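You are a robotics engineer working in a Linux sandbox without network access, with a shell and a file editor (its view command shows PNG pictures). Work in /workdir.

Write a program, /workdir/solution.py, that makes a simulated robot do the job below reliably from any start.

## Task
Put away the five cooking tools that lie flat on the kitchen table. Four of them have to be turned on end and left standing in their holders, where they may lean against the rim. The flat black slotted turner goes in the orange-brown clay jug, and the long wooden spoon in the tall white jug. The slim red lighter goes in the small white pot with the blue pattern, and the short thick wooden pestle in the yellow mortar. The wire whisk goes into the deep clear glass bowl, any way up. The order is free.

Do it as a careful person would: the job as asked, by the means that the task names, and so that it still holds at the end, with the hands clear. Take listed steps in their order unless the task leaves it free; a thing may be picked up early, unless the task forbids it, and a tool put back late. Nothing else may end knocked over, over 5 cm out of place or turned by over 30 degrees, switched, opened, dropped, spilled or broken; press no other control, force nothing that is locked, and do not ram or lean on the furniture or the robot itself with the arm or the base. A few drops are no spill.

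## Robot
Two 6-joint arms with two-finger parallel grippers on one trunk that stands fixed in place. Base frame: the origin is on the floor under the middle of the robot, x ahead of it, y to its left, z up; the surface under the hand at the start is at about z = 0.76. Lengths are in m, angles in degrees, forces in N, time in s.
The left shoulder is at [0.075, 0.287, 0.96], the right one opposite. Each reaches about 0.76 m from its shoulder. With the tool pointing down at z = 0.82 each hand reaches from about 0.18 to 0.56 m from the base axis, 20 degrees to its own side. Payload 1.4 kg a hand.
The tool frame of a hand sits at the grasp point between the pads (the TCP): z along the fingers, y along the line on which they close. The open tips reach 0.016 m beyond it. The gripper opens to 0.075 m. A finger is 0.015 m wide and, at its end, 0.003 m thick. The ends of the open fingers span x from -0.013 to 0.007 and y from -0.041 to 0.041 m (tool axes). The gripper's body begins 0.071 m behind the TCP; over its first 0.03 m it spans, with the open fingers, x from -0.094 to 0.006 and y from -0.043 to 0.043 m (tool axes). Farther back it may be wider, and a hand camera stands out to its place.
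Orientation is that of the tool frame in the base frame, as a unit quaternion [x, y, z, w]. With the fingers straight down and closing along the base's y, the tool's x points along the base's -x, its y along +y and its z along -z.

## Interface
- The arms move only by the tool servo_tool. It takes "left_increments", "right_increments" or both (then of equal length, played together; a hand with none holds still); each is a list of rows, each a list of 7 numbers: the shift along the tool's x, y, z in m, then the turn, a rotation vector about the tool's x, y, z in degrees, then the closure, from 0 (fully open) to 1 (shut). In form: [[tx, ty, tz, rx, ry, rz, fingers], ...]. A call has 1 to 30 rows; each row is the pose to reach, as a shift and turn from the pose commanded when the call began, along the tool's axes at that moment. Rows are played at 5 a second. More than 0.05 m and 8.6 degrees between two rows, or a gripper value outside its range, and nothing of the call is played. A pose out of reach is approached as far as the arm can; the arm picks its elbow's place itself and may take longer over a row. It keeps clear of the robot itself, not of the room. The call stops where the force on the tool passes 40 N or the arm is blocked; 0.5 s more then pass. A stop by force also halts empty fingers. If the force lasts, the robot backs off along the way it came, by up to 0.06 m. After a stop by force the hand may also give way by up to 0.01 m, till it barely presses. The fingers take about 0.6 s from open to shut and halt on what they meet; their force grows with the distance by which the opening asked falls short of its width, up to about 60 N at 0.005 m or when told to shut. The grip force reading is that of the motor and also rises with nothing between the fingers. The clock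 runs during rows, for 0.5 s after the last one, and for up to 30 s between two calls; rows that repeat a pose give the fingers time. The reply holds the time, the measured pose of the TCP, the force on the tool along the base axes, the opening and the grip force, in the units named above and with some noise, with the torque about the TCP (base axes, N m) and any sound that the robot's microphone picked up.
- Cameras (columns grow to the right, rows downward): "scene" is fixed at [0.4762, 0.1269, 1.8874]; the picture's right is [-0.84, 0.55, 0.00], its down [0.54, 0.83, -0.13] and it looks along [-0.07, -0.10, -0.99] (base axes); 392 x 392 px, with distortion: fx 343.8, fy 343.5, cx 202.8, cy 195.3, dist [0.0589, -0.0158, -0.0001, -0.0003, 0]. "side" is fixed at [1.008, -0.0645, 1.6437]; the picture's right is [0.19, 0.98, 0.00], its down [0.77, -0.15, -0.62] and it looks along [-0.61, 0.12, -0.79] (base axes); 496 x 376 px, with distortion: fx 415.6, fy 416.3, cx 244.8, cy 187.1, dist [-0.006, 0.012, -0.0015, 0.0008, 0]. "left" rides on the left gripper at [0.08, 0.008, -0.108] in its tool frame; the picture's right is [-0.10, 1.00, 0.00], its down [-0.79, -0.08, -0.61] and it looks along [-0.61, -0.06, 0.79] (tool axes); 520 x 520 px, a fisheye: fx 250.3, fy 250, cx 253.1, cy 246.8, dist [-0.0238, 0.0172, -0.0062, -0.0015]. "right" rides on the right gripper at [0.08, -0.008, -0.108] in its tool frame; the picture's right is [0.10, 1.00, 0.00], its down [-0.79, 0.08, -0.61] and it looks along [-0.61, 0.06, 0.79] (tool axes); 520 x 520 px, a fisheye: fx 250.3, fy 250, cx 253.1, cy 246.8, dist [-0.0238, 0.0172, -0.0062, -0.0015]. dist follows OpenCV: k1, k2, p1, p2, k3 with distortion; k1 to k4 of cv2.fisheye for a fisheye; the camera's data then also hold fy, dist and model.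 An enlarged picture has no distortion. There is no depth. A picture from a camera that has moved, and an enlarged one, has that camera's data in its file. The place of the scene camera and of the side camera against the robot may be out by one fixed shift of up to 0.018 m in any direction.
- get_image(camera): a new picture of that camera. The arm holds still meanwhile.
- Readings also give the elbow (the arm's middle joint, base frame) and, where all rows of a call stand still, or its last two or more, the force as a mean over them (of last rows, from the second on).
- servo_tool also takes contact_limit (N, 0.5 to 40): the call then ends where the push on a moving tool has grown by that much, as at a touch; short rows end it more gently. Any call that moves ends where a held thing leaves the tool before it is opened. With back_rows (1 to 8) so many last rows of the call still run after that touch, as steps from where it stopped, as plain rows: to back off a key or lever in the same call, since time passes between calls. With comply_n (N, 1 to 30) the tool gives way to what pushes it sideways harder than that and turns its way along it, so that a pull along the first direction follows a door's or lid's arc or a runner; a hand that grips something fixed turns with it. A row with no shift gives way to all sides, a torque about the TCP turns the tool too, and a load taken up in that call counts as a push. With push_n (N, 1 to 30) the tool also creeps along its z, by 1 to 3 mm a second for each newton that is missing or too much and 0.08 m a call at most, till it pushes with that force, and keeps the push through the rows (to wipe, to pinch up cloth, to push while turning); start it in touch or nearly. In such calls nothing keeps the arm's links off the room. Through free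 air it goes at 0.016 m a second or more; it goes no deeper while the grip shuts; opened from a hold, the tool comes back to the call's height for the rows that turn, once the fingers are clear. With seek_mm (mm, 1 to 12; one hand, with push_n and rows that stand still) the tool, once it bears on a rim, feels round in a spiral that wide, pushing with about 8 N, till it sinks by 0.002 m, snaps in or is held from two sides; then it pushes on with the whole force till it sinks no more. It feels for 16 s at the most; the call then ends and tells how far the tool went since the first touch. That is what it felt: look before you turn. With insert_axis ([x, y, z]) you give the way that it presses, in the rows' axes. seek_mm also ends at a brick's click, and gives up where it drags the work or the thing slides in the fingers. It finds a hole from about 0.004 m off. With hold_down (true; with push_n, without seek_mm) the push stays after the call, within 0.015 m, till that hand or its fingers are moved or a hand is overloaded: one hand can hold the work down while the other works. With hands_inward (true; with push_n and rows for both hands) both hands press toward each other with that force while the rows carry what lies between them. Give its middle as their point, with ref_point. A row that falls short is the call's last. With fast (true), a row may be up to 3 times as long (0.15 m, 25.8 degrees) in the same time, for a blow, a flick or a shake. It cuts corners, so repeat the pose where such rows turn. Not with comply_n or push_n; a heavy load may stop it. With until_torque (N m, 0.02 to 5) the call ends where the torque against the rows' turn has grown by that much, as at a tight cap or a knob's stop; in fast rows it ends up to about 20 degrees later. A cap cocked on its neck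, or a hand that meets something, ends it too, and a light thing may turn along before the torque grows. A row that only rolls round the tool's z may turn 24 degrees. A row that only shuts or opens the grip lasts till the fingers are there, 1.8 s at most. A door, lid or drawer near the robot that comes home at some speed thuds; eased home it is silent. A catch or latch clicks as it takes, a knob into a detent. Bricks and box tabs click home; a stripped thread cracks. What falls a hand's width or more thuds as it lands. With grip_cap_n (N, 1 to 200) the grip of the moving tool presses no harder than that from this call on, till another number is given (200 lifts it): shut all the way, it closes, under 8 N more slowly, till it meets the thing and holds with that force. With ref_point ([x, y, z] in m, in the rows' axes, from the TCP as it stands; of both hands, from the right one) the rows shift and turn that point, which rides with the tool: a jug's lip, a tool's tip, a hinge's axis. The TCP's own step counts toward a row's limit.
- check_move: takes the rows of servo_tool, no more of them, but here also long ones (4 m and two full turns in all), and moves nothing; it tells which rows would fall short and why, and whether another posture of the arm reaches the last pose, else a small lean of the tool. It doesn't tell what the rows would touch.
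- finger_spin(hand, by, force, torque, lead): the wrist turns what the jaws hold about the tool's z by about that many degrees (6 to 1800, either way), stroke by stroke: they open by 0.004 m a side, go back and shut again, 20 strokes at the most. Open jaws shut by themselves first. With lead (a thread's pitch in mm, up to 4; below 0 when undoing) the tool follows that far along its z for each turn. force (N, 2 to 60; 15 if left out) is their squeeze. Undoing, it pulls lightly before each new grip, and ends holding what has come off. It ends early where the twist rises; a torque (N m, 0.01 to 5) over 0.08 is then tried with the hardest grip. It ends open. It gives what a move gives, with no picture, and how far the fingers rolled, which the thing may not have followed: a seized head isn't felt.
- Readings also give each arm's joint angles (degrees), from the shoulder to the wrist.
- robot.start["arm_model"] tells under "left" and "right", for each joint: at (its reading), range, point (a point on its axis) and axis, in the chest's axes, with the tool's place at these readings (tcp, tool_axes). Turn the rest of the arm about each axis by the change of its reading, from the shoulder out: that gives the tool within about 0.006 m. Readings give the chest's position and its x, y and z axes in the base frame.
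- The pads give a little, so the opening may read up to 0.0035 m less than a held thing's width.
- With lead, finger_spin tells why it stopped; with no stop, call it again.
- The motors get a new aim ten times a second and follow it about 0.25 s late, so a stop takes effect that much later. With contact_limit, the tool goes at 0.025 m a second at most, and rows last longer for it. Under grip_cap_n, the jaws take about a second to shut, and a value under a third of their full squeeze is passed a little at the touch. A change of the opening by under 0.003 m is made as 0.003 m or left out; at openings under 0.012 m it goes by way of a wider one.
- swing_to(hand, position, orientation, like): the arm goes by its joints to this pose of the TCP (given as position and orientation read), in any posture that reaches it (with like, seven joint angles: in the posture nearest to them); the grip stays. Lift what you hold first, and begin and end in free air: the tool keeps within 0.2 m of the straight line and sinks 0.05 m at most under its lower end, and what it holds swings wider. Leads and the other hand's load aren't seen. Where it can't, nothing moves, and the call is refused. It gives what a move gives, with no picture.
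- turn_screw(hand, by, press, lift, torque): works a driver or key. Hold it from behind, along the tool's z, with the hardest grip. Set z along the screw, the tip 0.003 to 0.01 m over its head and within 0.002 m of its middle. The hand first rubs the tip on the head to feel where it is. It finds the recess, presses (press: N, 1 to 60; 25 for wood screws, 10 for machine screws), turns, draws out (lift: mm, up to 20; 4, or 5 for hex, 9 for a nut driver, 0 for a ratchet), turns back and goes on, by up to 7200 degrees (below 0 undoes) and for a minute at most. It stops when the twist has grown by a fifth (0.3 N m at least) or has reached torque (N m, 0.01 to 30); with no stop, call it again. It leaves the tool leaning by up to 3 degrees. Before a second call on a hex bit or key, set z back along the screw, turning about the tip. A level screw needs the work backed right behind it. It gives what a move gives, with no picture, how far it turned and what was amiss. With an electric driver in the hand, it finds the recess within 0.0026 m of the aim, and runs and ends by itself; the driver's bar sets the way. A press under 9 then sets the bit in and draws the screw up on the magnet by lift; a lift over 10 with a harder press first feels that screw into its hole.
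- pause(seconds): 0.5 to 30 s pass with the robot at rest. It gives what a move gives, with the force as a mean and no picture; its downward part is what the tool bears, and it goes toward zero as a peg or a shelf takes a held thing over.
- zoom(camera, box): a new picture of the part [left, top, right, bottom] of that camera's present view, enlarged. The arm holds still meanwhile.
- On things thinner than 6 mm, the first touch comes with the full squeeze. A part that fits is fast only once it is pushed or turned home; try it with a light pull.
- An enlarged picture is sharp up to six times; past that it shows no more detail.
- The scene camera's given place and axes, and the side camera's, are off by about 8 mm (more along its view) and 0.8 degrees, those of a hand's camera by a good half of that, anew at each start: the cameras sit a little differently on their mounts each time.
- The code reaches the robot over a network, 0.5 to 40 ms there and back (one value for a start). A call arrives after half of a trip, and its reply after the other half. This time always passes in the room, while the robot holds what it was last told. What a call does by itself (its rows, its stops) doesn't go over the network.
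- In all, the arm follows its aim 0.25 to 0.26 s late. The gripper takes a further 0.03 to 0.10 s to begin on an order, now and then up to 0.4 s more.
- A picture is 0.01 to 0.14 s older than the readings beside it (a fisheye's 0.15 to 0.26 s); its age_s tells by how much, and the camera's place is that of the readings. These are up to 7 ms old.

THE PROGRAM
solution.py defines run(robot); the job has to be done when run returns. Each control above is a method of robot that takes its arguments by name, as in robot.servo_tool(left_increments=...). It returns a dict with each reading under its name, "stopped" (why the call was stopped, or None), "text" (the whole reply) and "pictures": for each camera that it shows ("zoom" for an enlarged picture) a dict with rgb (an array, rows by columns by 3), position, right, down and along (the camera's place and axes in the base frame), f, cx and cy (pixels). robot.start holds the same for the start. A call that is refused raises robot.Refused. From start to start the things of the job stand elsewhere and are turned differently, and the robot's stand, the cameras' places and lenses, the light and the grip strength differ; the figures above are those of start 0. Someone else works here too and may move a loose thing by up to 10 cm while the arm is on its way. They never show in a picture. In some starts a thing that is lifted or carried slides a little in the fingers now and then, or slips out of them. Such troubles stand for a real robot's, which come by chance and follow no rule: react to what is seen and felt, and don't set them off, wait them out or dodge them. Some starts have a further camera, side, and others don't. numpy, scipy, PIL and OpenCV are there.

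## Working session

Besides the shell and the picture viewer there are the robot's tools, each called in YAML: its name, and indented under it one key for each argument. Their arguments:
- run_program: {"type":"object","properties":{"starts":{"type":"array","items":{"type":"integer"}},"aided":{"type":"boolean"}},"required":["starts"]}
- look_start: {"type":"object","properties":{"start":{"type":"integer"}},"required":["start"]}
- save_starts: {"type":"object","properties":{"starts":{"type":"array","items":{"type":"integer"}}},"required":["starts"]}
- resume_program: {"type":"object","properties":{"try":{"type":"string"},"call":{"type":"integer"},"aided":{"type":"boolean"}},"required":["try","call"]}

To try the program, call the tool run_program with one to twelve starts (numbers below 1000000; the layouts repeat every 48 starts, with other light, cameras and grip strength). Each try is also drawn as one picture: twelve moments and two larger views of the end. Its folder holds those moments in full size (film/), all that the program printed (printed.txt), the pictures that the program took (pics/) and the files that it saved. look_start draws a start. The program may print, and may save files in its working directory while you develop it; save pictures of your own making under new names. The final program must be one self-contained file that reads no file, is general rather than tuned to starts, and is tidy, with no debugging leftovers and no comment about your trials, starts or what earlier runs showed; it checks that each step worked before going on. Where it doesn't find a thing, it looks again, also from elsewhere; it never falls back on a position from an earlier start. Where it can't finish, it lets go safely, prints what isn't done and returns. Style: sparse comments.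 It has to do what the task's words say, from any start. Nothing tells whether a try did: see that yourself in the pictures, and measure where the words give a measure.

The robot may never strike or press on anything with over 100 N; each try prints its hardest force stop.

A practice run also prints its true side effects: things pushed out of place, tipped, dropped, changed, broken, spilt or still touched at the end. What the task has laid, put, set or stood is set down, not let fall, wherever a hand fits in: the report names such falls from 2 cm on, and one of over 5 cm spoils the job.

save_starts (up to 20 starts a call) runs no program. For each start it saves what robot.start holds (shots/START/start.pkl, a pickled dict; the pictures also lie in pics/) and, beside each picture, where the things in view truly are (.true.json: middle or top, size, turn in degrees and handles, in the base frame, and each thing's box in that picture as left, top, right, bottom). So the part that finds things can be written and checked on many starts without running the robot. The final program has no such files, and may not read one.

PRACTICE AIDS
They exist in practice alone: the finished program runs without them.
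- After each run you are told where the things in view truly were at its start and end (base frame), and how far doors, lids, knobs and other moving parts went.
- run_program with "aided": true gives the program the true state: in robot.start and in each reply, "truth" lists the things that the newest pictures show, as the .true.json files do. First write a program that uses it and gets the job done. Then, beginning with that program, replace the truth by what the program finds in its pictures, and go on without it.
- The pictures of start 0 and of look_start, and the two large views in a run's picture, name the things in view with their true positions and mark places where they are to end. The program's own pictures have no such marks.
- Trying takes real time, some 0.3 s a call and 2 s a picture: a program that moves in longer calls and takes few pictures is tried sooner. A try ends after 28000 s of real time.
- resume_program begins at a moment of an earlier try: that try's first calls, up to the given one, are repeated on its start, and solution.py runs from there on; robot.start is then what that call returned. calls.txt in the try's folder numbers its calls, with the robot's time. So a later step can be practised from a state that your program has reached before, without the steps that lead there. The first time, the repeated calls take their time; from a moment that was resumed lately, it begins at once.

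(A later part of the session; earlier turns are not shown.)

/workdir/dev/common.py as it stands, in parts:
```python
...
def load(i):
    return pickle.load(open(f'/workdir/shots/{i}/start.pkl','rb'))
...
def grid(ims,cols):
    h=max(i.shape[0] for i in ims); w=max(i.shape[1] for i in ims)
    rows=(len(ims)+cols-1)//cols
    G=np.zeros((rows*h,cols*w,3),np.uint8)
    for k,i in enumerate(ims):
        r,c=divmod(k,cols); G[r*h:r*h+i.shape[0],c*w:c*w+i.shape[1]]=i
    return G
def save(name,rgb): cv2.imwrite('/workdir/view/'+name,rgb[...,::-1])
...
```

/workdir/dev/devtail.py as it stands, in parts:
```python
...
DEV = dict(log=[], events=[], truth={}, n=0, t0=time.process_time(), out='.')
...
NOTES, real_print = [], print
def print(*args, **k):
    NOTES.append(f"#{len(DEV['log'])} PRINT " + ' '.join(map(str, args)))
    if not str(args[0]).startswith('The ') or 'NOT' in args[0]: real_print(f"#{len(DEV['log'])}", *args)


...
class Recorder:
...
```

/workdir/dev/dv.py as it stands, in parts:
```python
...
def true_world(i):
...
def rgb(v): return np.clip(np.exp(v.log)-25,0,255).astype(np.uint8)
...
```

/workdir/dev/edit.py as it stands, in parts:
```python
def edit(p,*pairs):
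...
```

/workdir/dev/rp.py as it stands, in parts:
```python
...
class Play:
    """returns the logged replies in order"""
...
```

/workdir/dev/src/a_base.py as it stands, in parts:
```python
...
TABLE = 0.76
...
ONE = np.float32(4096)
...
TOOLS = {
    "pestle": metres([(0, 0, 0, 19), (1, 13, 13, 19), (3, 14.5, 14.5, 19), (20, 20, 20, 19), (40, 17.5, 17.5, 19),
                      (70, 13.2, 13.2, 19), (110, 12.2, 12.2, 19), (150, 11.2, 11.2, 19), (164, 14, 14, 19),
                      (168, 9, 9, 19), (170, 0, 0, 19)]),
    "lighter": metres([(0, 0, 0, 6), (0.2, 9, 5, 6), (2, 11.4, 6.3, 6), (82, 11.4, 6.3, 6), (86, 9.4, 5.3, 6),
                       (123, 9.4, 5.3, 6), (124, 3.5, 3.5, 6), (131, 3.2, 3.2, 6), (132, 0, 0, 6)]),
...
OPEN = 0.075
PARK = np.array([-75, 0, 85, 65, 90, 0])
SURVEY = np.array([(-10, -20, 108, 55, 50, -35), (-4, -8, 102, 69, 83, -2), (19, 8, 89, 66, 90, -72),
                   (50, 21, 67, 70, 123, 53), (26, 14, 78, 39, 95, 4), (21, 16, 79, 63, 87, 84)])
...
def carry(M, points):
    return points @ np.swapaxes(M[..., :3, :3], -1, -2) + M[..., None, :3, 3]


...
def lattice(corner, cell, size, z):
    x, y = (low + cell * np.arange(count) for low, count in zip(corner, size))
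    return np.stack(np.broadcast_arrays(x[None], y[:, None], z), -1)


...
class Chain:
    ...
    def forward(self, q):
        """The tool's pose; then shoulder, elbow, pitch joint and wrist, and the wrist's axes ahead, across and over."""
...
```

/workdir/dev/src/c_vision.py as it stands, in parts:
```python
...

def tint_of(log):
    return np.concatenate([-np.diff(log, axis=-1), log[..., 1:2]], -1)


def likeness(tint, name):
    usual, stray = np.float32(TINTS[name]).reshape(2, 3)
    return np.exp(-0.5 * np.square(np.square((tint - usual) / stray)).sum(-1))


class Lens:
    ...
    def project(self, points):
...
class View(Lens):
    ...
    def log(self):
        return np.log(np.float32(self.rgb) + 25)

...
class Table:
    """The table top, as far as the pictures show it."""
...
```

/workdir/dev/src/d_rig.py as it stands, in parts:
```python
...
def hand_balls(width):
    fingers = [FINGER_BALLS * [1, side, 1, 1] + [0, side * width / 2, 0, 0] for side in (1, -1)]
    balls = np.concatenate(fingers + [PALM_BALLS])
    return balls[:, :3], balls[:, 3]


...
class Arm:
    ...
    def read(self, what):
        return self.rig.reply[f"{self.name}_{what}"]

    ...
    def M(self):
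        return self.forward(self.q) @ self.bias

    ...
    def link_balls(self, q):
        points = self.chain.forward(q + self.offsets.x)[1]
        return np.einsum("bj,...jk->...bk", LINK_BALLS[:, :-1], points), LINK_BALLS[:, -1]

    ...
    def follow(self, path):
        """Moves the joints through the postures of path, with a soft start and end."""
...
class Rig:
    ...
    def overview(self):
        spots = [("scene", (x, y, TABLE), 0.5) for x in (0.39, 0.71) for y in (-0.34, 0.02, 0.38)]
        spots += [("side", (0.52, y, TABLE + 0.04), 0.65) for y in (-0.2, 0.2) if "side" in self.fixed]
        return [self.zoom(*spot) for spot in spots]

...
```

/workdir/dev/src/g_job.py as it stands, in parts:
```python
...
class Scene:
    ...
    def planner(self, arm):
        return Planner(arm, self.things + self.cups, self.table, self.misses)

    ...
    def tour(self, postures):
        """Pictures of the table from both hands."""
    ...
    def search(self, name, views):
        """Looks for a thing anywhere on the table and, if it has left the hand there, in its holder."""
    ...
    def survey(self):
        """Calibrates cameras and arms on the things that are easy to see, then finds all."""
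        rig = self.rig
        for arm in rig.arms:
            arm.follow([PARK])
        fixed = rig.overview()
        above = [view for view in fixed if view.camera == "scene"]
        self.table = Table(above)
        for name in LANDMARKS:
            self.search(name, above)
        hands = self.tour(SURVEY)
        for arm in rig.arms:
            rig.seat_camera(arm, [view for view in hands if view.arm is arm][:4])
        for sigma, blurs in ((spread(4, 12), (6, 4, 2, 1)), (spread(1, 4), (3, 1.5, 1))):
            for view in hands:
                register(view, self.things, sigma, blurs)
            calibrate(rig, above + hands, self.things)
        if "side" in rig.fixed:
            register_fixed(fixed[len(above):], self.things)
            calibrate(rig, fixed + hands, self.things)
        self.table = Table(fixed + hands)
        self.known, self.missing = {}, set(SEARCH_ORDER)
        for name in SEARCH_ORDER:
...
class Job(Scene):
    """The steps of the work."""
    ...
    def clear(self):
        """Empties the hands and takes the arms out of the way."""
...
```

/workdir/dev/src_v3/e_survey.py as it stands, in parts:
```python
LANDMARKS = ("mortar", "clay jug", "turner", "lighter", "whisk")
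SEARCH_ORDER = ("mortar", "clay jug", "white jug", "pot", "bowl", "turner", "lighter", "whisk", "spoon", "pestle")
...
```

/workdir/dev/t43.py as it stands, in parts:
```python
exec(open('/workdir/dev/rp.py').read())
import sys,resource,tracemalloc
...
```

```bash
cd /workdir/dev; cat dv.py; cat > t46.py <<'E'
exec(open('/workdir/dev/dv.py').read())
import glob,os
rows=[]
for d in sorted(glob.glob('/workdir/shots/*'),key=lambda s:int(os.path.basename(s))):
    st=pickle.load(open(d+'/start.pkl','rb'))
    out=[]
    for cam in ('scene','side','left','right'):
        if cam not in st['pictures']: out.append(None); continue
        p=st['pictures'][cam]; L=Lens(p)
        pts=lattice((0.36,-0.4),0.01,(36,70),TABLE).reshape(-1,3)
        uv=L.project(pts); ok=(uv>3).all(1)&(uv<L.size-4).all(1)
        c=p['rgb'][uv[ok,1].astype(int),uv[ok,0].astype(int)]
        out.append((np.median(c,0).astype(int),(c[:,0]>250).mean()))
    rows.append((os.path.basename(d),out))
for n,o in rows:
    print(n,' | '.join('none' if x is None else f"{x[0][0]},{x[0][1]},{x[0][2]}" for x in o)) if any(x is None or x[0][0]>235 or x[0][0]<90 for x in o) else None
for k in range(4):
    a=np.array([o[k][0] for n,o in rows if o[k] is not None]); print(k,len(a),np.percentile(a[:,0],[0,5,25,50,75,95,100]))
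E
OMP_NUM_THREADS=1 python3 t46.py
```

```text
from common import *
import time
for f in sorted(glob.glob('/workdir/dev/src/*.py')): exec(compile(open(f).read(),f,'exec'))
np.set_printoptions(precision=2,suppress=True,linewidth=200)
def true_world(i):
    T=truth(i%48)
    if i%48+48<60: T={**truth(i%48+48),**T}
    W={}
    for n,k,add in [('clay jug','clay jug_goal',90),('white jug','milk jug_goal',0),('pot','lighter pot_goal',0),('mortar','mortar_goal',0)]:
        if k in T: W[n]=Vessel(n,pose(np.r_[T[k]['top'][:2],TABLE],turn(np.radians(T[k]['yaw']+add)*UP)))
    if 'white jug' not in W and 'milk jug' in T:
        t=T['milk jug']; a=np.radians(t['yaw']); W['white jug']=Vessel('white jug',pose(np.r_[t['centre'][:2],TABLE]-0.013*level(a),turn(a*UP)))
    W['bowl']=Vessel('bowl',pose(np.r_[T['glass bowl']['centre'][:2],TABLE]))
    for n,k,add in [('turner','turner',0),('spoon','wooden spoon',0),('whisk','whisk',0),('pestle','pestle',-90),('lighter','lighter',-90)]:
        t=T[k]; R=turn([0,0,np.radians(t['yaw']+add+(180 if n=='pestle' and t['tilt']>90 else 0))])
        W[n]=Tool(n,pose(np.r_[t['centre'][:2],TABLE+(0.004 if n=='pestle' and t['centre'][2]>0.78 else 0)]-R[:,0]*TOOLS[n][-1,0]/2,R))
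    return W
def rgb(v): return np.clip(np.exp(v.log)-25,0,255).astype(np.uint8)
def draw(v,P,im=None,k=2,col=(0,255,0)):
    if im is None: im=cv2.resize(rgb(v),None,fx=k,fy=k,interpolation=cv2.INTER_CUBIC)
    for u in v.project(P): 
        if np.abs(u).max()<5000: cv2.circle(im,tuple(int(x) for x in np.round((u+0.5)*k-0.5)),1,col,-1)
    return im
RUNS=[f'006_start{i}' for i in [97,102,105,106,108,109,136,137,138,140,141,143]]+[f'005_start{i}' for i in (0,3,4,5)]
class Replay:
    """feeds recorded survey pictures"""
    def __init__(s,run):
        s.start,s.log=runlog(run); s.rig=Rig(s)
    def zoom(s,**k): return s.cur
    get_image=zoom
    def pause(s,**k): return s.rig.reply
    def views(s,tags=('tile','side','calib')):
        F=[];H=[]
        for n,t,k,o in s.log:
            s.cur=o
            if n=='servo_tool': s.rig.reply=o
            elif t in tags and n=='zoom': F.append(s.rig.zoom(k['camera'],np.array([.5,0,.8]),.5)); F[-1].cam=k['camera']
            elif t in tags and n=='get_image' and k['camera'] in('left','right'): H.append(s.rig.hand_view(s.rig.arms[k['camera']=='right']))
        return F,H
10 240,181,93 | 211,149,83 | 236,180,94 | 176,126,59
18 251,166,84 | 196,145,75 | 225,155,73 | 213,151,67
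24 163,119,52 | 150,113,56 | 160,118,48 | 74,51,15
344 253,214,114 | 138,98,49 | 139,101,38 | 131,101,39
0 80 [137.   154.   166.75 180.   195.5  224.1  253.  ]
1 80 [133.   139.95 153.5  166.   178.5  202.45 225.  ]
2 80 [132.   137.95 154.   169.5  184.25 212.2  236.  ]
3 80 [ 74.   126.   142.   151.   165.25 190.2  213.  ]
```

```bash
cd /workdir/dev; cat common.py; python3 - <<'E'
import cv2,numpy as np
ims=[cv2.imread(f'/workdir/runs/012_start344/pics/{k:03d}_zoom.png') for k in range(4,10)]
print([i.shape for i in ims])
ims=[cv2.resize(i,(480,480)) for i in ims]
cv2.imwrite('/workdir/view/c.png',np.vstack([np.hstack(ims[:3]),np.hstack(ims[3:])]))
E
```

```text
import pickle, json, numpy as np, cv2, glob
def load(i):
    return pickle.load(open(f'/workdir/shots/{i}/start.pkl','rb'))
def truth(i):
    T={}
    for f in glob.glob(f'/workdir/shots/{i}/pics/*.true.json'):
        for t in json.load(open(f))['things']:
            n=t['name']+('' if 'centre' in t else '_goal')
            T[n]=t
    return T
def grid(ims,cols):
    h=max(i.shape[0] for i in ims); w=max(i.shape[1] for i in ims)
    rows=(len(ims)+cols-1)//cols
    G=np.zeros((rows*h,cols*w,3),np.uint8)
    for k,i in enumerate(ims):
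        r,c=divmod(k,cols); G[r*h:r*h+i.shape[0],c*w:c*w+i.shape[1]]=i
    return G
def save(name,rgb): cv2.imwrite('/workdir/view/'+name,rgb[...,::-1])
from scipy.spatial.transform import Rotation as Rot
from scipy.optimize import least_squares
def camR(c): return np.array([c['right'],c['down'],c['along']],float).T
def proj(c,P,R=None,p=None):
    R=camR(c) if R is None else R; p=np.array(c['position']) if p is None else p
    q=(np.asarray(P,float)-p)@R
    m=c.get('model'); d=c.get('dist')
    if m=='fisheye':
        r=np.hypot(q[...,0],q[...,1])+1e-12; th=np.arctan2(r,q[...,2]); t2=th*th
        s=th*(1+t2*(d[0]+t2*(d[1]+t2*(d[2]+t2*d[3]))))/r
        x,y=q[...,0]*s,q[...,1]*s
    else:
        x,y=q[...,0]/q[...,2],q[...,1]/q[...,2]
        if m=='radial':
            r2=x*x+y*y; k=1+r2*(d[0]+r2*(d[1]+r2*d[4]))
            x,y=x*k+2*d[2]*x*y+d[3]*(r2+2*x*x), y*k+d[2]*(r2+2*y*y)+2*d[3]*x*y
    return np.stack([c['cx']+c['f']*x,c['cy']+c.get('fy',c['f'])*y],-1)
def corners(t):
    s=np.array(t['size'])/2
    C=np.array([[a,b,c] for a in(-1,1) for b in(-1,1) for c in(-1,1)])*s
    return Rot.from_euler('z',t['yaw'],degrees=True).apply(C)+t['centre']
def boxpose(c,things,verbose=False):
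    th=[t for t in things if 'box' in t and t.get('tilt')==0]
    H,W=c['rgb'].shape[:2]
    def res(x):
        R=Rot.from_rotvec(x[:3]).as_matrix()@camR(c); p=np.array(c['position'])+x[3:]
        o=[]
        for t in th:
            uv=proj(c,corners(t),R,p); b=np.r_[uv.min(0),uv.max(0)]
            ok=(np.array(t['box'])>0)&(np.array(t['box'])<[W-1,H-1,W-1,H-1])
            o+=list((b-t['box'])[ok])
        return np.r_[o,x[3:]/0.02]
    r=least_squares(res,np.zeros(6),loss='soft_l1')
    return r.x,r.fun[:-3],len(th)
def runlog(name):
    return pickle.load(open(f'/workdir/runs/{name}/log.pkl','rb'))[:2]
def pic(o): return list(o['pictures'].values())[0]
def ortho(cams,z,x0,x1,y0,y1,res):
    X,Y=np.meshgrid(np.arange(x0,x1,res),np.arange(y0,y1,res),indexing='ij')
    P=np.stack([X,Y,0*X+z],-1); acc=0; W=1e-6
    for c in cams:
        uv=proj(c,P).astype(np.float32); h,w=c['rgb'].shape[:2]
        wt=np.clip(np.minimum(np.minimum(uv[...,0],w-1-uv[...,0]),np.minimum(uv[...,1],h-1-uv[...,1])),0,30)[...,None]
        acc=acc+wt*cv2.remap(c['rgb'],uv[...,0],uv[...,1],cv2.INTER_LINEAR); W=W+wt
    return (acc/W).astype(np.uint8)
[(392, 392, 3), (392, 392, 3), (392, 392, 3), (392, 392, 3), (392, 392, 3), (392, 392, 3)]
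```

View /workdir/view/c.png

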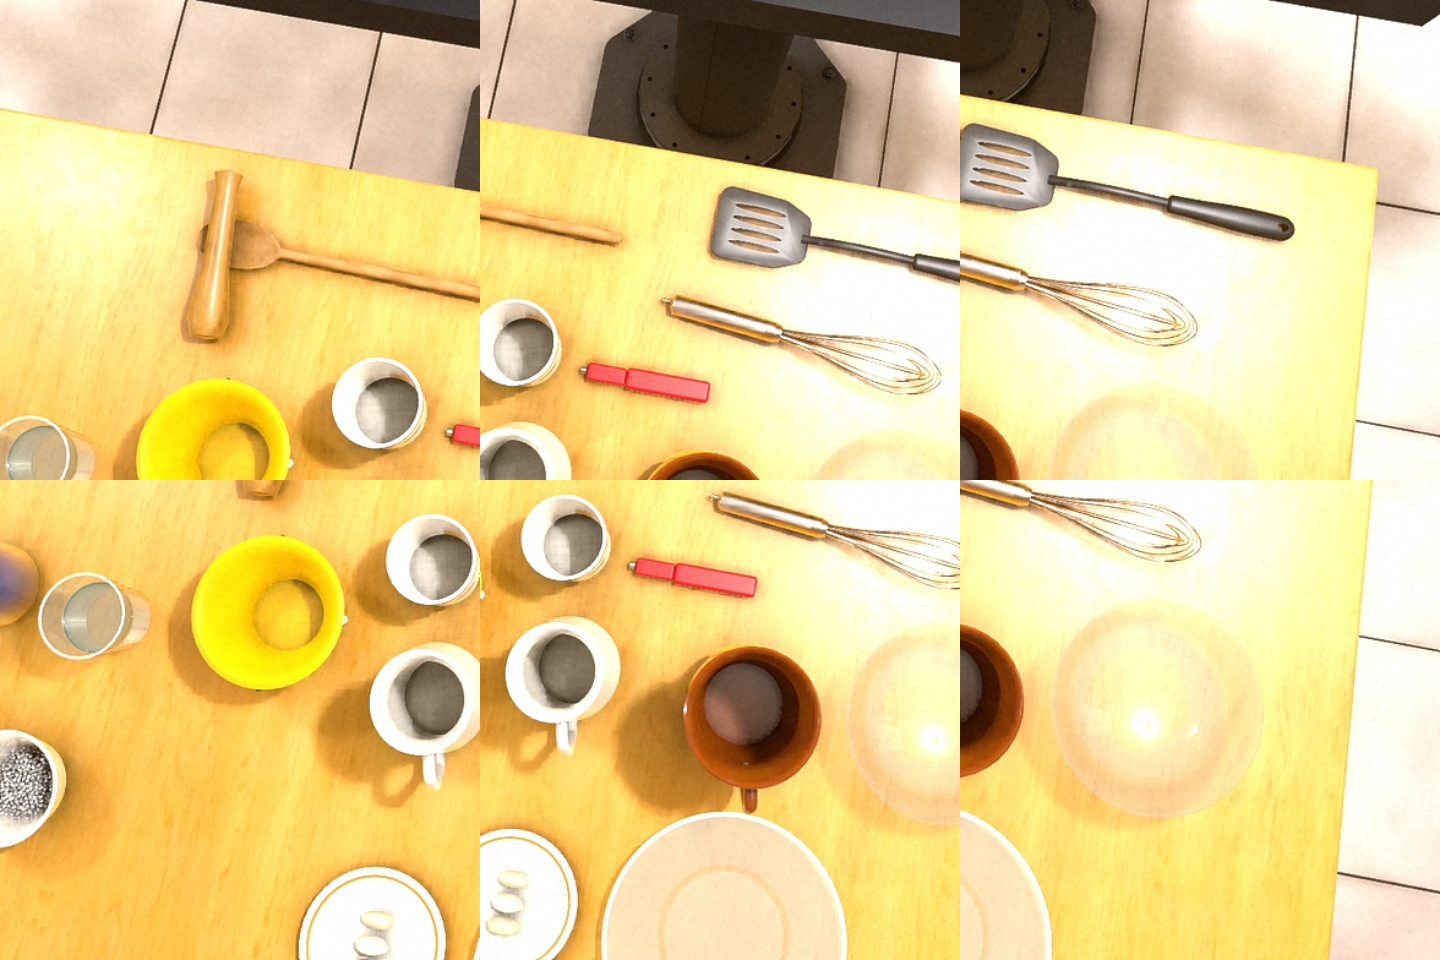

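```bash
cd /workdir/dev; cat > t47.py <<'E'
exec(open('/workdir/dev/rp.py').read())
import sys
P=Play(sys.argv[1]); P.log=P.log[:60]
def snapshot(*a): pass
DEV['out']='/tmp'
job=Job(Recorder(P)); rig=job.rig
for arm in rig.arms: arm.follow([PARK])
fixed=rig.overview(); above=[v for v in fixed if v.camera=='scene']
print=real_print
for v in fixed: print(v.camera,v.wood,(v.rgb[...,0]>250).mean())
T=Table(above); print(T.sides)
T2=Table(fixed); print(T2.sides)
save('c.png',np.hstack([np.uint8(np.dstack([np.clip(t.room/ONE*3000,0,255)]*3)) for t in (T,T2)]).repeat(2,0).repeat(2,1))
T.sides=T.sides[-1:]
job.table=T
for n in LANDMARKS: job.search(n,above)
E
OMP_NUM_THREADS=1 python3 t47.py 012_start344
```

```text
scene [0.149 0.559 5.479] 0.5732442211578509
scene [0.207 0.41  5.243] 0.5372696272386506
scene [0.211 0.318 4.365] 0.6992854539775094
scene [0.195 0.687 5.433] 0.7282902957101208
scene [0.157 0.605 5.471] 0.7286872657226156
scene [0.105 0.58  5.525] 0.912295658059142
side [0.309 0.52  4.987] 0.0007795698924731183
side [0.313 0.527 5.008] 0.0009032258064516129
[[-0.944 -0.33   0.47 ]
 [-1.     0.     0.645]
 [-0.998  0.059  0.668]
 [-0.924  0.382  0.695]
 [ 0.     1.     0.025]
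 [ 1.     0.    -0.78 ]]
[[-0.919 -0.394  0.685]
 [-1.     0.     0.585]
 [-0.     1.    -0.425]
 [-0.039  0.999 -0.392]
 [ 1.     0.    -0.78 ]]
#10 c1 search mortar (0.426) ([mortar mid [ 0.604 -0.296  0.846] x [ 0.999  0.032 -0.   ]])
#10 c2 search clay jug (0.258) ([clay jug mid [0.66  0.037 0.926] x [ 1.    -0.016  0.   ]])
#10 c3 search turner () ()
#10 c4 search lighter (0.588 0.481) ([lighter mid [ 0.546 -0.034  0.766] x [-0.021 -1.     0.001] err [ 1 -1  0] true yaw 0.0 tilt 90])
#10 c5 search whisk (0.453 0.306 0.253 0.212) ([whisk mid [0.481 0.111 0.781] x [ 0.128  0.992 -0.005] err [ 5 -1 -6] true yaw 83.0 tilt 0])
```

View /workdir/view/c.png

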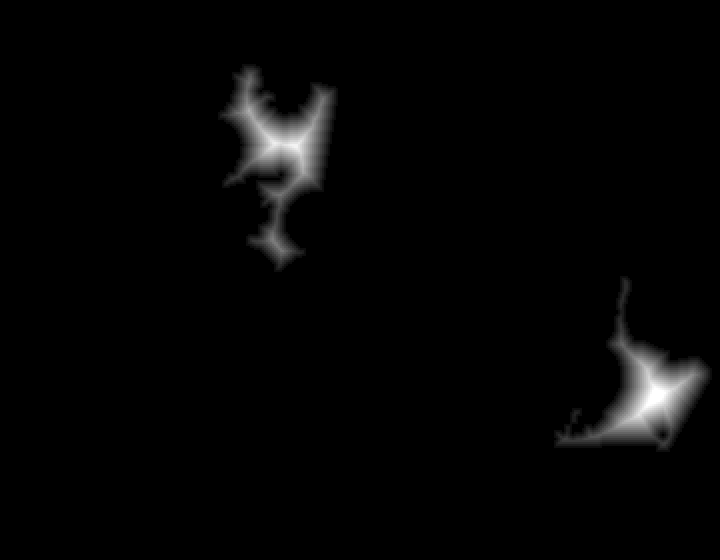

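save_starts:
  starts: [2001,2002,2003,2004,2005,2006,2007,2008,2009,2010,2011,2012,2013,2014,2015,2016,2017,2018,2019,2020]

```text
shots/2001: start.pkl, pics/000_scene.true.json, pics/000_right.true.json, pics/000_left.true.json, pics/000_side.true.json
shots/2002: start.pkl, pics/000_scene.true.json, pics/000_right.true.json, pics/000_left.true.json, pics/000_side.true.json
shots/2003: start.pkl, pics/000_scene.true.json, pics/000_right.true.json, pics/000_left.true.json, pics/000_side.true.json
shots/2004: start.pkl, pics/000_scene.true.json, pics/000_right.true.json, pics/000_left.true.json, pics/000_side.true.json
shots/2005: start.pkl, pics/000_scene.true.json, pics/000_right.true.json, pics/000_left.true.json, pics/000_side.true.json
shots/2006: start.pkl, pics/000_scene.true.json, pics/000_right.true.json, pics/000_left.true.json, pics/000_side.true.json
shots/2007: start.pkl, pics/000_scene.true.json, pics/000_right.true.json, pics/000_left.true.json, pics/000_side.true.json
shots/2008: start.pkl, pics/000_scene.true.json, pics/000_right.true.json, pics/000_left.true.json, pics/000_side.true.json
shots/2009: start.pkl, pics/000_scene.true.json, pics/000_right.true.json, pics/000_left.true.json, pics/000_side.true.json
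shots/2010: start.pkl, pics/000_scene.true.json, pics/000_right.true.json, pics/000_left.true.json, pics/000_side.true.json
shots/2011: start.pkl, pics/000_scene.true.json, pics/000_right.true.json, pics/000_left.true.json, pics/000_side.true.json
shots/2012: start.pkl, pics/000_scene.true.json, pics/000_right.true.json, pics/000_left.true.json, pics/000_side.true.json
shots/2013: start.pkl, pics/000_scene.true.json, pics/000_right.true.json, pics/000_left.true.json, pics/000_side.true.json
shots/2014: start.pkl, pics/000_scene.true.json, pics/000_right.true.json, pics/000_left.true.json, pics/000_side.true.json
shots/2015: start.pkl, pics/000_scene.true.json, pics/000_right.true.json, pics/000_left.true.json, pics/000_side.true.json
shots/2016: start.pkl, pics/000_scene.true.json, pics/000_right.true.json, pics/000_left.true.json, pics/000_side.true.json
shots/2017: start.pkl, pics/000_scene.true.json, pics/000_right.true.json, pics/000_left.true.json, pics/000_side.true.json
shots/2018: start.pkl, pics/000_scene.true.json, pics/000_right.true.json, pics/000_left.true.json, pics/000_side.true.json
shots/2019: start.pkl, pics/000_scene.true.json, pics/000_right.true.json, pics/000_left.true.json, pics/000_side.true.json
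shots/2020: start.pkl, pics/000_scene.true.json, pics/000_right.true.json, pics/000_left.true.json, pics/000_side.true.json
```

save_starts:
  starts: [3021,3022,3023,3024,3025,3026,3027,3028,3029,3030,3031,3032,3033,3034,3035,3036,3037,3038,3039,3040]

```text
shots/3021: start.pkl, pics/000_scene.true.json, pics/000_right.true.json, pics/000_left.true.json, pics/000_side.true.json
shots/3022: start.pkl, pics/000_scene.true.json, pics/000_right.true.json, pics/000_left.true.json, pics/000_side.true.json
shots/3023: start.pkl, pics/000_scene.true.json, pics/000_right.true.json, pics/000_left.true.json, pics/000_side.true.json
shots/3024: start.pkl, pics/000_scene.true.json, pics/000_right.true.json, pics/000_left.true.json, pics/000_side.true.json
shots/3025: start.pkl, pics/000_scene.true.json, pics/000_right.true.json, pics/000_left.true.json, pics/000_side.true.json
shots/3026: start.pkl, pics/000_scene.true.json, pics/000_right.true.json, pics/000_left.true.json, pics/000_side.true.json
shots/3027: start.pkl, pics/000_scene.true.json, pics/000_right.true.json, pics/000_left.true.json, pics/000_side.true.json
shots/3028: start.pkl, pics/000_scene.true.json, pics/000_right.true.json, pics/000_left.true.json, pics/000_side.true.json
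shots/3029: start.pkl, pics/000_scene.true.json, pics/000_right.true.json, pics/000_left.true.json, pics/000_side.true.json
shots/3030: start.pkl, pics/000_scene.true.json, pics/000_right.true.json, pics/000_left.true.json, pics/000_side.true.json
shots/3031: start.pkl, pics/000_scene.true.json, pics/000_right.true.json, pics/000_left.true.json, pics/000_side.true.json
shots/3032: start.pkl, pics/000_scene.true.json, pics/000_right.true.json, pics/000_left.true.json, pics/000_side.true.json
shots/3033: start.pkl, pics/000_scene.true.json, pics/000_right.true.json, pics/000_left.true.json, pics/000_side.true.json
shots/3034: start.pkl, pics/000_scene.true.json, pics/000_right.true.json, pics/000_left.true.json, pics/000_side.true.json
shots/3035: start.pkl, pics/000_scene.true.json, pics/000_right.true.json, pics/000_left.true.json, pics/000_side.true.json
shots/3036: start.pkl, pics/000_scene.true.json, pics/000_right.true.json, pics/000_left.true.json, pics/000_side.true.json
shots/3037: start.pkl, pics/000_scene.true.json, pics/000_right.true.json, pics/000_left.true.json, pics/000_side.true.json
shots/3038: start.pkl, pics/000_scene.true.json, pics/000_right.true.json, pics/000_left.true.json, pics/000_side.true.json
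shots/3039: start.pkl, pics/000_scene.true.json, pics/000_right.true.json, pics/000_left.true.json, pics/000_side.true.json
shots/3040: start.pkl, pics/000_scene.true.json, pics/000_right.true.json, pics/000_left.true.json, pics/000_side.true.json
```

save_starts:
  starts: [500041,500042,500043,500044,500045,500046,500047,500048,500049,500050,500051,500052,500053,500054,500055,500056,500057,500058,500059,500060]

```text
shots/500041: start.pkl, pics/000_scene.true.json, pics/000_right.true.json, pics/000_left.true.json, pics/000_side.true.json
shots/500042: start.pkl, pics/000_scene.true.json, pics/000_right.true.json, pics/000_left.true.json, pics/000_side.true.json
shots/500043: start.pkl, pics/000_scene.true.json, pics/000_right.true.json, pics/000_left.true.json, pics/000_side.true.json
shots/500044: start.pkl, pics/000_scene.true.json, pics/000_right.true.json, pics/000_left.true.json, pics/000_side.true.json
shots/500045: start.pkl, pics/000_scene.true.json, pics/000_right.true.json, pics/000_left.true.json, pics/000_side.true.json
shots/500046: start.pkl, pics/000_scene.true.json, pics/000_right.true.json, pics/000_left.true.json, pics/000_side.true.json
shots/500047: start.pkl, pics/000_scene.true.json, pics/000_right.true.json, pics/000_left.true.json, pics/000_side.true.json
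shots/500048: start.pkl, pics/000_scene.true.json, pics/000_right.true.json, pics/000_left.true.json, pics/000_side.true.json
shots/500049: start.pkl, pics/000_scene.true.json, pics/000_right.true.json, pics/000_left.true.json, pics/000_side.true.json
shots/500050: start.pkl, pics/000_scene.true.json, pics/000_right.true.json, pics/000_left.true.json, pics/000_side.true.json
shots/500051: start.pkl, pics/000_scene.true.json, pics/000_right.true.json, pics/000_left.true.json, pics/000_side.true.json
shots/500052: start.pkl, pics/000_scene.true.json, pics/000_right.true.json, pics/000_left.true.json, pics/000_side.true.json
shots/500053: start.pkl, pics/000_scene.true.json, pics/000_right.true.json, pics/000_left.true.json, pics/000_side.true.json
shots/500054: start.pkl, pics/000_scene.true.json, pics/000_right.true.json, pics/000_left.true.json, pics/000_side.true.json
shots/500055: start.pkl, pics/000_scene.true.json, pics/000_right.true.json, pics/000_left.true.json, pics/000_side.true.json
shots/500056: start.pkl, pics/000_scene.true.json, pics/000_right.true.json, pics/000_left.true.json, pics/000_side.true.json
shots/500057: start.pkl, pics/000_scene.true.json, pics/000_right.true.json, pics/000_left.true.json, pics/000_side.true.json
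shots/500058: start.pkl, pics/000_scene.true.json, pics/000_right.true.json, pics/000_left.true.json, pics/000_side.true.json
shots/500059: start.pkl, pics/000_scene.true.json, pics/000_right.true.json, pics/000_left.true.json, pics/000_side.true.json
shots/500060: start.pkl, pics/000_scene.true.json, pics/000_right.true.json, pics/000_left.true.json, pics/000_side.true.json
```

save_starts:
  starts: [4061,4062,4063,4064,4065,4066,4067,4068,4069,4070,4071,4072,4073,4074,4075,4076,4077,4078,4079,4080]

```text
shots/4061: start.pkl, pics/000_scene.true.json, pics/000_right.true.json, pics/000_left.true.json, pics/000_side.true.json
shots/4062: start.pkl, pics/000_scene.true.json, pics/000_right.true.json, pics/000_left.true.json, pics/000_side.true.json
shots/4063: start.pkl, pics/000_scene.true.json, pics/000_right.true.json, pics/000_left.true.json, pics/000_side.true.json
shots/4064: start.pkl, pics/000_scene.true.json, pics/000_right.true.json, pics/000_left.true.json, pics/000_side.true.json
shots/4065: start.pkl, pics/000_scene.true.json, pics/000_right.true.json, pics/000_left.true.json, pics/000_side.true.json
shots/4066: start.pkl, pics/000_scene.true.json, pics/000_right.true.json, pics/000_left.true.json, pics/000_side.true.json
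shots/4067: start.pkl, pics/000_scene.true.json, pics/000_right.true.json, pics/000_left.true.json, pics/000_side.true.json
shots/4068: start.pkl, pics/000_scene.true.json, pics/000_right.true.json, pics/000_left.true.json, pics/000_side.true.json
shots/4069: start.pkl, pics/000_scene.true.json, pics/000_right.true.json, pics/000_left.true.json, pics/000_side.true.json
shots/4070: start.pkl, pics/000_scene.true.json, pics/000_right.true.json, pics/000_left.true.json, pics/000_side.true.json
shots/4071: start.pkl, pics/000_scene.true.json, pics/000_right.true.json, pics/000_left.true.json, pics/000_side.true.json
shots/4072: start.pkl, pics/000_scene.true.json, pics/000_right.true.json, pics/000_left.true.json, pics/000_side.true.json
shots/4073: start.pkl, pics/000_scene.true.json, pics/000_right.true.json, pics/000_left.true.json, pics/000_side.true.json
shots/4074: start.pkl, pics/000_scene.true.json, pics/000_right.true.json, pics/000_left.true.json, pics/000_side.true.json
shots/4075: start.pkl, pics/000_scene.true.json, pics/000_right.true.json, pics/000_left.true.json, pics/000_side.true.json
shots/4076: start.pkl, pics/000_scene.true.json, pics/000_right.true.json, pics/000_left.true.json, pics/000_side.true.json
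shots/4077: start.pkl, pics/000_scene.true.json, pics/000_right.true.json, pics/000_left.true.json, pics/000_side.true.json
shots/4078: start.pkl, pics/000_scene.true.json, pics/000_right.true.json, pics/000_left.true.json, pics/000_side.true.json
shots/4079: start.pkl, pics/000_scene.true.json, pics/000_right.true.json, pics/000_left.true.json, pics/000_side.true.json
shots/4080: start.pkl, pics/000_scene.true.json, pics/000_right.true.json, pics/000_left.true.json, pics/000_side.true.json
```

```bash
cd /workdir/dev; OMP_NUM_THREADS=1 python3 t46.py
```

```text
10 240,181,93 | 211,149,83 | 236,180,94 | 176,126,59
18 251,166,84 | 196,145,75 | 225,155,73 | 213,151,67
24 163,119,52 | 150,113,56 | 160,118,48 | 74,51,15
344 253,214,114 | 138,98,49 | 139,101,38 | 131,101,39
3030 194,145,71 | 172,128,55 | 239,176,73 | 149,105,36
3036 238,182,106 | 190,143,83 | 180,133,68 | 157,126,65
4062 243,177,92 | 179,136,68 | 185,133,58 | 218,155,64
0 160 [137.   155.95 169.   180.   195.   224.   253.  ]
1 160 [122.   139.95 156.   168.   181.25 202.05 233.  ]
2 160 [117.   138.   155.75 169.5  184.   211.05 239.  ]
3 160 [ 74.   126.95 143.   153.5  168.   194.   218.  ]
```

```bash
cd /workdir/dev; cp -r src src_v4; cat > t48.py <<'E'
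exec(open('/workdir/dev/rp.py').read())
P=Play('012_start344'); job=Job(Recorder(P)); print=real_print
for arm in job.rig.arms:
    pl=job.planner(arm)
    seq=[PARK,*SURVEY,PARK]
    for a,b in zip(seq,seq[1:]):
        q=a+np.linspace(0,1,20)[:,None]*(b-a); M=arm.forward(q); c,r=hand_balls(OPEN); H=carry(M,c); L,t=arm.link_balls(q)
        Z=np.c_[H[...,2]-r,L[...,2]-t]; X=np.c_[H[...,0],L[...,0]]
        print(arm.name,b,M[-1,:3,3],'lowest over table',Z[X>0.2].min().round(3))
E
OMP_NUM_THREADS=1 python3 t48.py; cat edit.py
```

```text
left [-10 -20 108  55  50 -35] [0.346 0.262 1.081] lowest over table 1.058
left [ -4  -8 102  69  83  -2] [0.321 0.3   1.023] lowest over table 1.003
left [ 19   8  89  66  90 -72] [0.418 0.221 1.017] lowest over table 0.991
left [ 50  21  67  70 123  53] [0.377 0.018 1.05 ] lowest over table 0.991
left [26 14 78 39 95  4] [0.499 0.099 1.077] lowest over table 1.035
left [21 16 79 63 87 84] [0.44  0.098 1.03 ] lowest over table 1.0
left [-75   0  85  65  90   0] [0.148 0.629 1.075] lowest over table 1.0
right [-10 -20 108  55  50 -35] [ 0.346 -0.261  1.081] lowest over table 1.058
right [ -4  -8 102  69  83  -2] [ 0.321 -0.299  1.023] lowest over table 1.003
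right [ 19   8  89  66  90 -72] [ 0.418 -0.221  1.018] lowest over table 0.991
right [ 50  21  67  70 123  53] [ 0.377 -0.017  1.05 ] lowest over table 0.991
right [26 14 78 39 95  4] [ 0.499 -0.098  1.077] lowest over table 1.035
right [21 16 79 63 87 84] [ 0.44  -0.098  1.03 ] lowest over table 1.0
right [-75   0  85  65  90   0] [ 0.148 -0.629  1.075] lowest over table 1.0
def edit(p,*pairs):
    p='/workdir/dev/src/'+p; s=open(p).read()
    for a,b in pairs:
        if isinstance(a,tuple):
            assert s.count(a[0])==1,(p,a[0],s.count(a[0]))
            i=s.index(a[0]); j=s.index(a[1],i) if a[1] else len(s); s=s[:i]+b+s[j:]
        else:
            assert s.count(a)==1,(p,a,s.count(a))
            s=s.replace(a,b)
    open(p,'w').write(s)
```

```bash
cd /workdir/dev; python3 - <<'E'
from edit import edit
edit('c_vision.py',(('def tint_of(log):','def likeness'),'''def tint_of(log):
    """Red over green, green over blue, and green. Where red is overexposed, its excess is guessed from the others."""
    red, green, blue = np.moveaxis(log, -1, 0)
    red = np.where(red > 5.6, np.maximum(red, green + np.minimum(0.45 * (green - blue), 0.25)), red)
    return np.stack([red - green, green - blue, green], -1)


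'''))
edit('g_job.py',('''        self.table = Table(above)
        for name in LANDMARKS:
            self.search(name, above)
        hands = self.tour(SURVEY)
''','''        hands = self.tour(SURVEY)
        self.table = Table(fixed + hands)
        for name in LANDMARKS:
            self.search(name, above)
'''))
E
cat > t49.py <<'E'
exec(open('/workdir/dev/rp.py').read())
import sys,gc
def snapshot(*a): pass
DEV['out']='.'
tabs=[]
for run in sys.argv[1:]:
    P=Play(run); P.log=P.log[:70]; gc.collect(); NOTES.clear(); DEV['log']=[]; DEV['truth']={}
    if os.environ.get('NOSIDE'):
        P.start['pictures'].pop('side'); P.log=[e for e in P.log if not(e[0]=='zoom' and e[2]['camera']=='side')]
    job=Job(Recorder(P))
    try: job.survey()
    except Done: pass
    W=true_world(int(run.split('start')[1]))
    s=[l.split() for l in NOTES if ' search ' in l]
    real_print(run,'lm',' '.join(l.split(' search ')[1].split(') ')[0].replace(' ','_')[:18] for l in NOTES if ' search ' in l)[:100])
    real_print('   ',' '.join(f"{n[:5]}:{np.linalg.norm((job.known[n].middle-W[n].middle)[:2])*1000:.0f}{'' if n not in TOOLS or job.known[n].M[:3,0]@W[n].M[:3,0]>.95 else 'R'}/{job.scores[n]:.2f}" if n in job.known else n+':MISSING' for n in SEARCH_ORDER),job.table.sides[:-1].round(2).tolist()[:0],len(job.cups),flush=True)
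    tabs.append(np.uint8(np.dstack([np.clip(job.table.room/ONE*3000,0,255)]*3)))
save('c.png',grid(tabs,4))
E
(OMP_NUM_THREADS=1 python3 t49.py 012_start344 012_start308 012_start337 012_start346 > /tmp/a.txt 2>&1 &  NOSIDE=1 OMP_NUM_THREADS=1 python3 t49.py 012_start344 012_start354 012_start364 012_start375 > /tmp/b.txt 2>&1; wait); cat /tmp/a.txt /tmp/b.txt
```

```text
012_start344 lm mortar_(0.478 clay_jug_(0.323 turner_(0.604 lighter_(0.588_0.4 whisk_(0.527_0.344 mortar_(0.429 clay
    morta:7/0.45 clay :7/0.41 white:7/0.33 pot:6/0.47 bowl:8/0.29 turne:7/0.55 light:6/0.54 whisk:7/0.47 spoon:4/0.45 pestl:5/0.31 [] 2
012_start308 lm mortar_(0.496 clay_jug_(0.261_0. turner_(0.686 lighter_(0.658_0.4 whisk_(0.389_0.319 mortar_(0.442 c
    morta:7/0.46 clay :3/0.52 white:4/0.42 pot:3/0.48 bowl:4/0.38 turne:1/0.61 light:2/0.61 whisk:1/0.33 spoon:1/0.51 pestl:3/0.29 [] 2
012_start337 lm mortar_(0.436_0.16 clay_jug_(0.431 turner_(0.631 lighter_(0.573_0.4 whisk_(0.462_0.315 mortar_(0.454
    morta:9/0.44 clay :7/0.52 white:6/0.45 pot:4/0.56 bowl:7/0.19 turne:6/0.55 light:5/0.59 whisk:8/0.47 spoon:2/0.23 pestl:4/0.29 [] 2
012_start346 lm mortar_(0.472_0.18 clay_jug_(0.498_0. turner_(0.657 lighter_(0.665_0.4 whisk_(0.456_0.283 mortar_(0.
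    morta:4/0.46 clay :3/0.52 white:3/0.50 pot:3/0.54 bowl:5/0.33 turne:5/0.60 light:3/0.63 whisk:3/0.36 spoon:4/0.52 pestl:5/0.17 [] 1
012_start344 lm mortar_(0.478 clay_jug_(0.323 turner_(0.604 lighter_(0.588_0.4 whisk_(0.527_0.344 mortar_(0.418 clay
    morta:9/0.44 clay :8/0.26 white:9/0.19 pot:9/0.55 bowl:9/0.17 turne:7/0.54 light:7/0.59 whisk:8/0.55 spoon:6/0.45 pestl:7/0.36 [] 1
012_start354 lm mortar_(0.499_0.25 clay_jug_(0.449 turner_(0.473 lighter_(0.517_0.4 whisk_(0.361_0.290 mortar_(0.398
    morta:13/0.42 clay :9/0.33 white:10/0.32 pot:11/0.54 bowl:12/0.06 turne:10/0.44 light:10/0.49 whisk:10/0.45 spoon:8/0.26 pestl:10/0.25 [] 1
012_start364 lm mortar_(0.469 clay_jug_(0.485_0. turner_(0.702 lighter_(0.648_0.4 whisk_(0.431_0.267 mortar_(0.449 c
    morta:6/0.48 clay :9/0.42 white:8/0.41 pot:7/0.52 bowl:12/0.29 turne:8/0.71 light:7/0.63 whisk:6/0.41 spoon:2/0.52 pestl:5/0.40 [] 3
012_start375 lm mortar_(0.462_0.22 clay_jug_(0.342 turner_(0.542 lighter_(0.496_0.4 whisk_(0.474_0.306 mortar_(0.389
    morta:11/0.34 clay :8/0.37 white:8/0.32 pot:7/0.53 bowl:10/0.08 turne:6/0.52 light:8/0.40 whisk:6/0.41 spoon:5/0.20 pestl:8/0.23 [] 1
```

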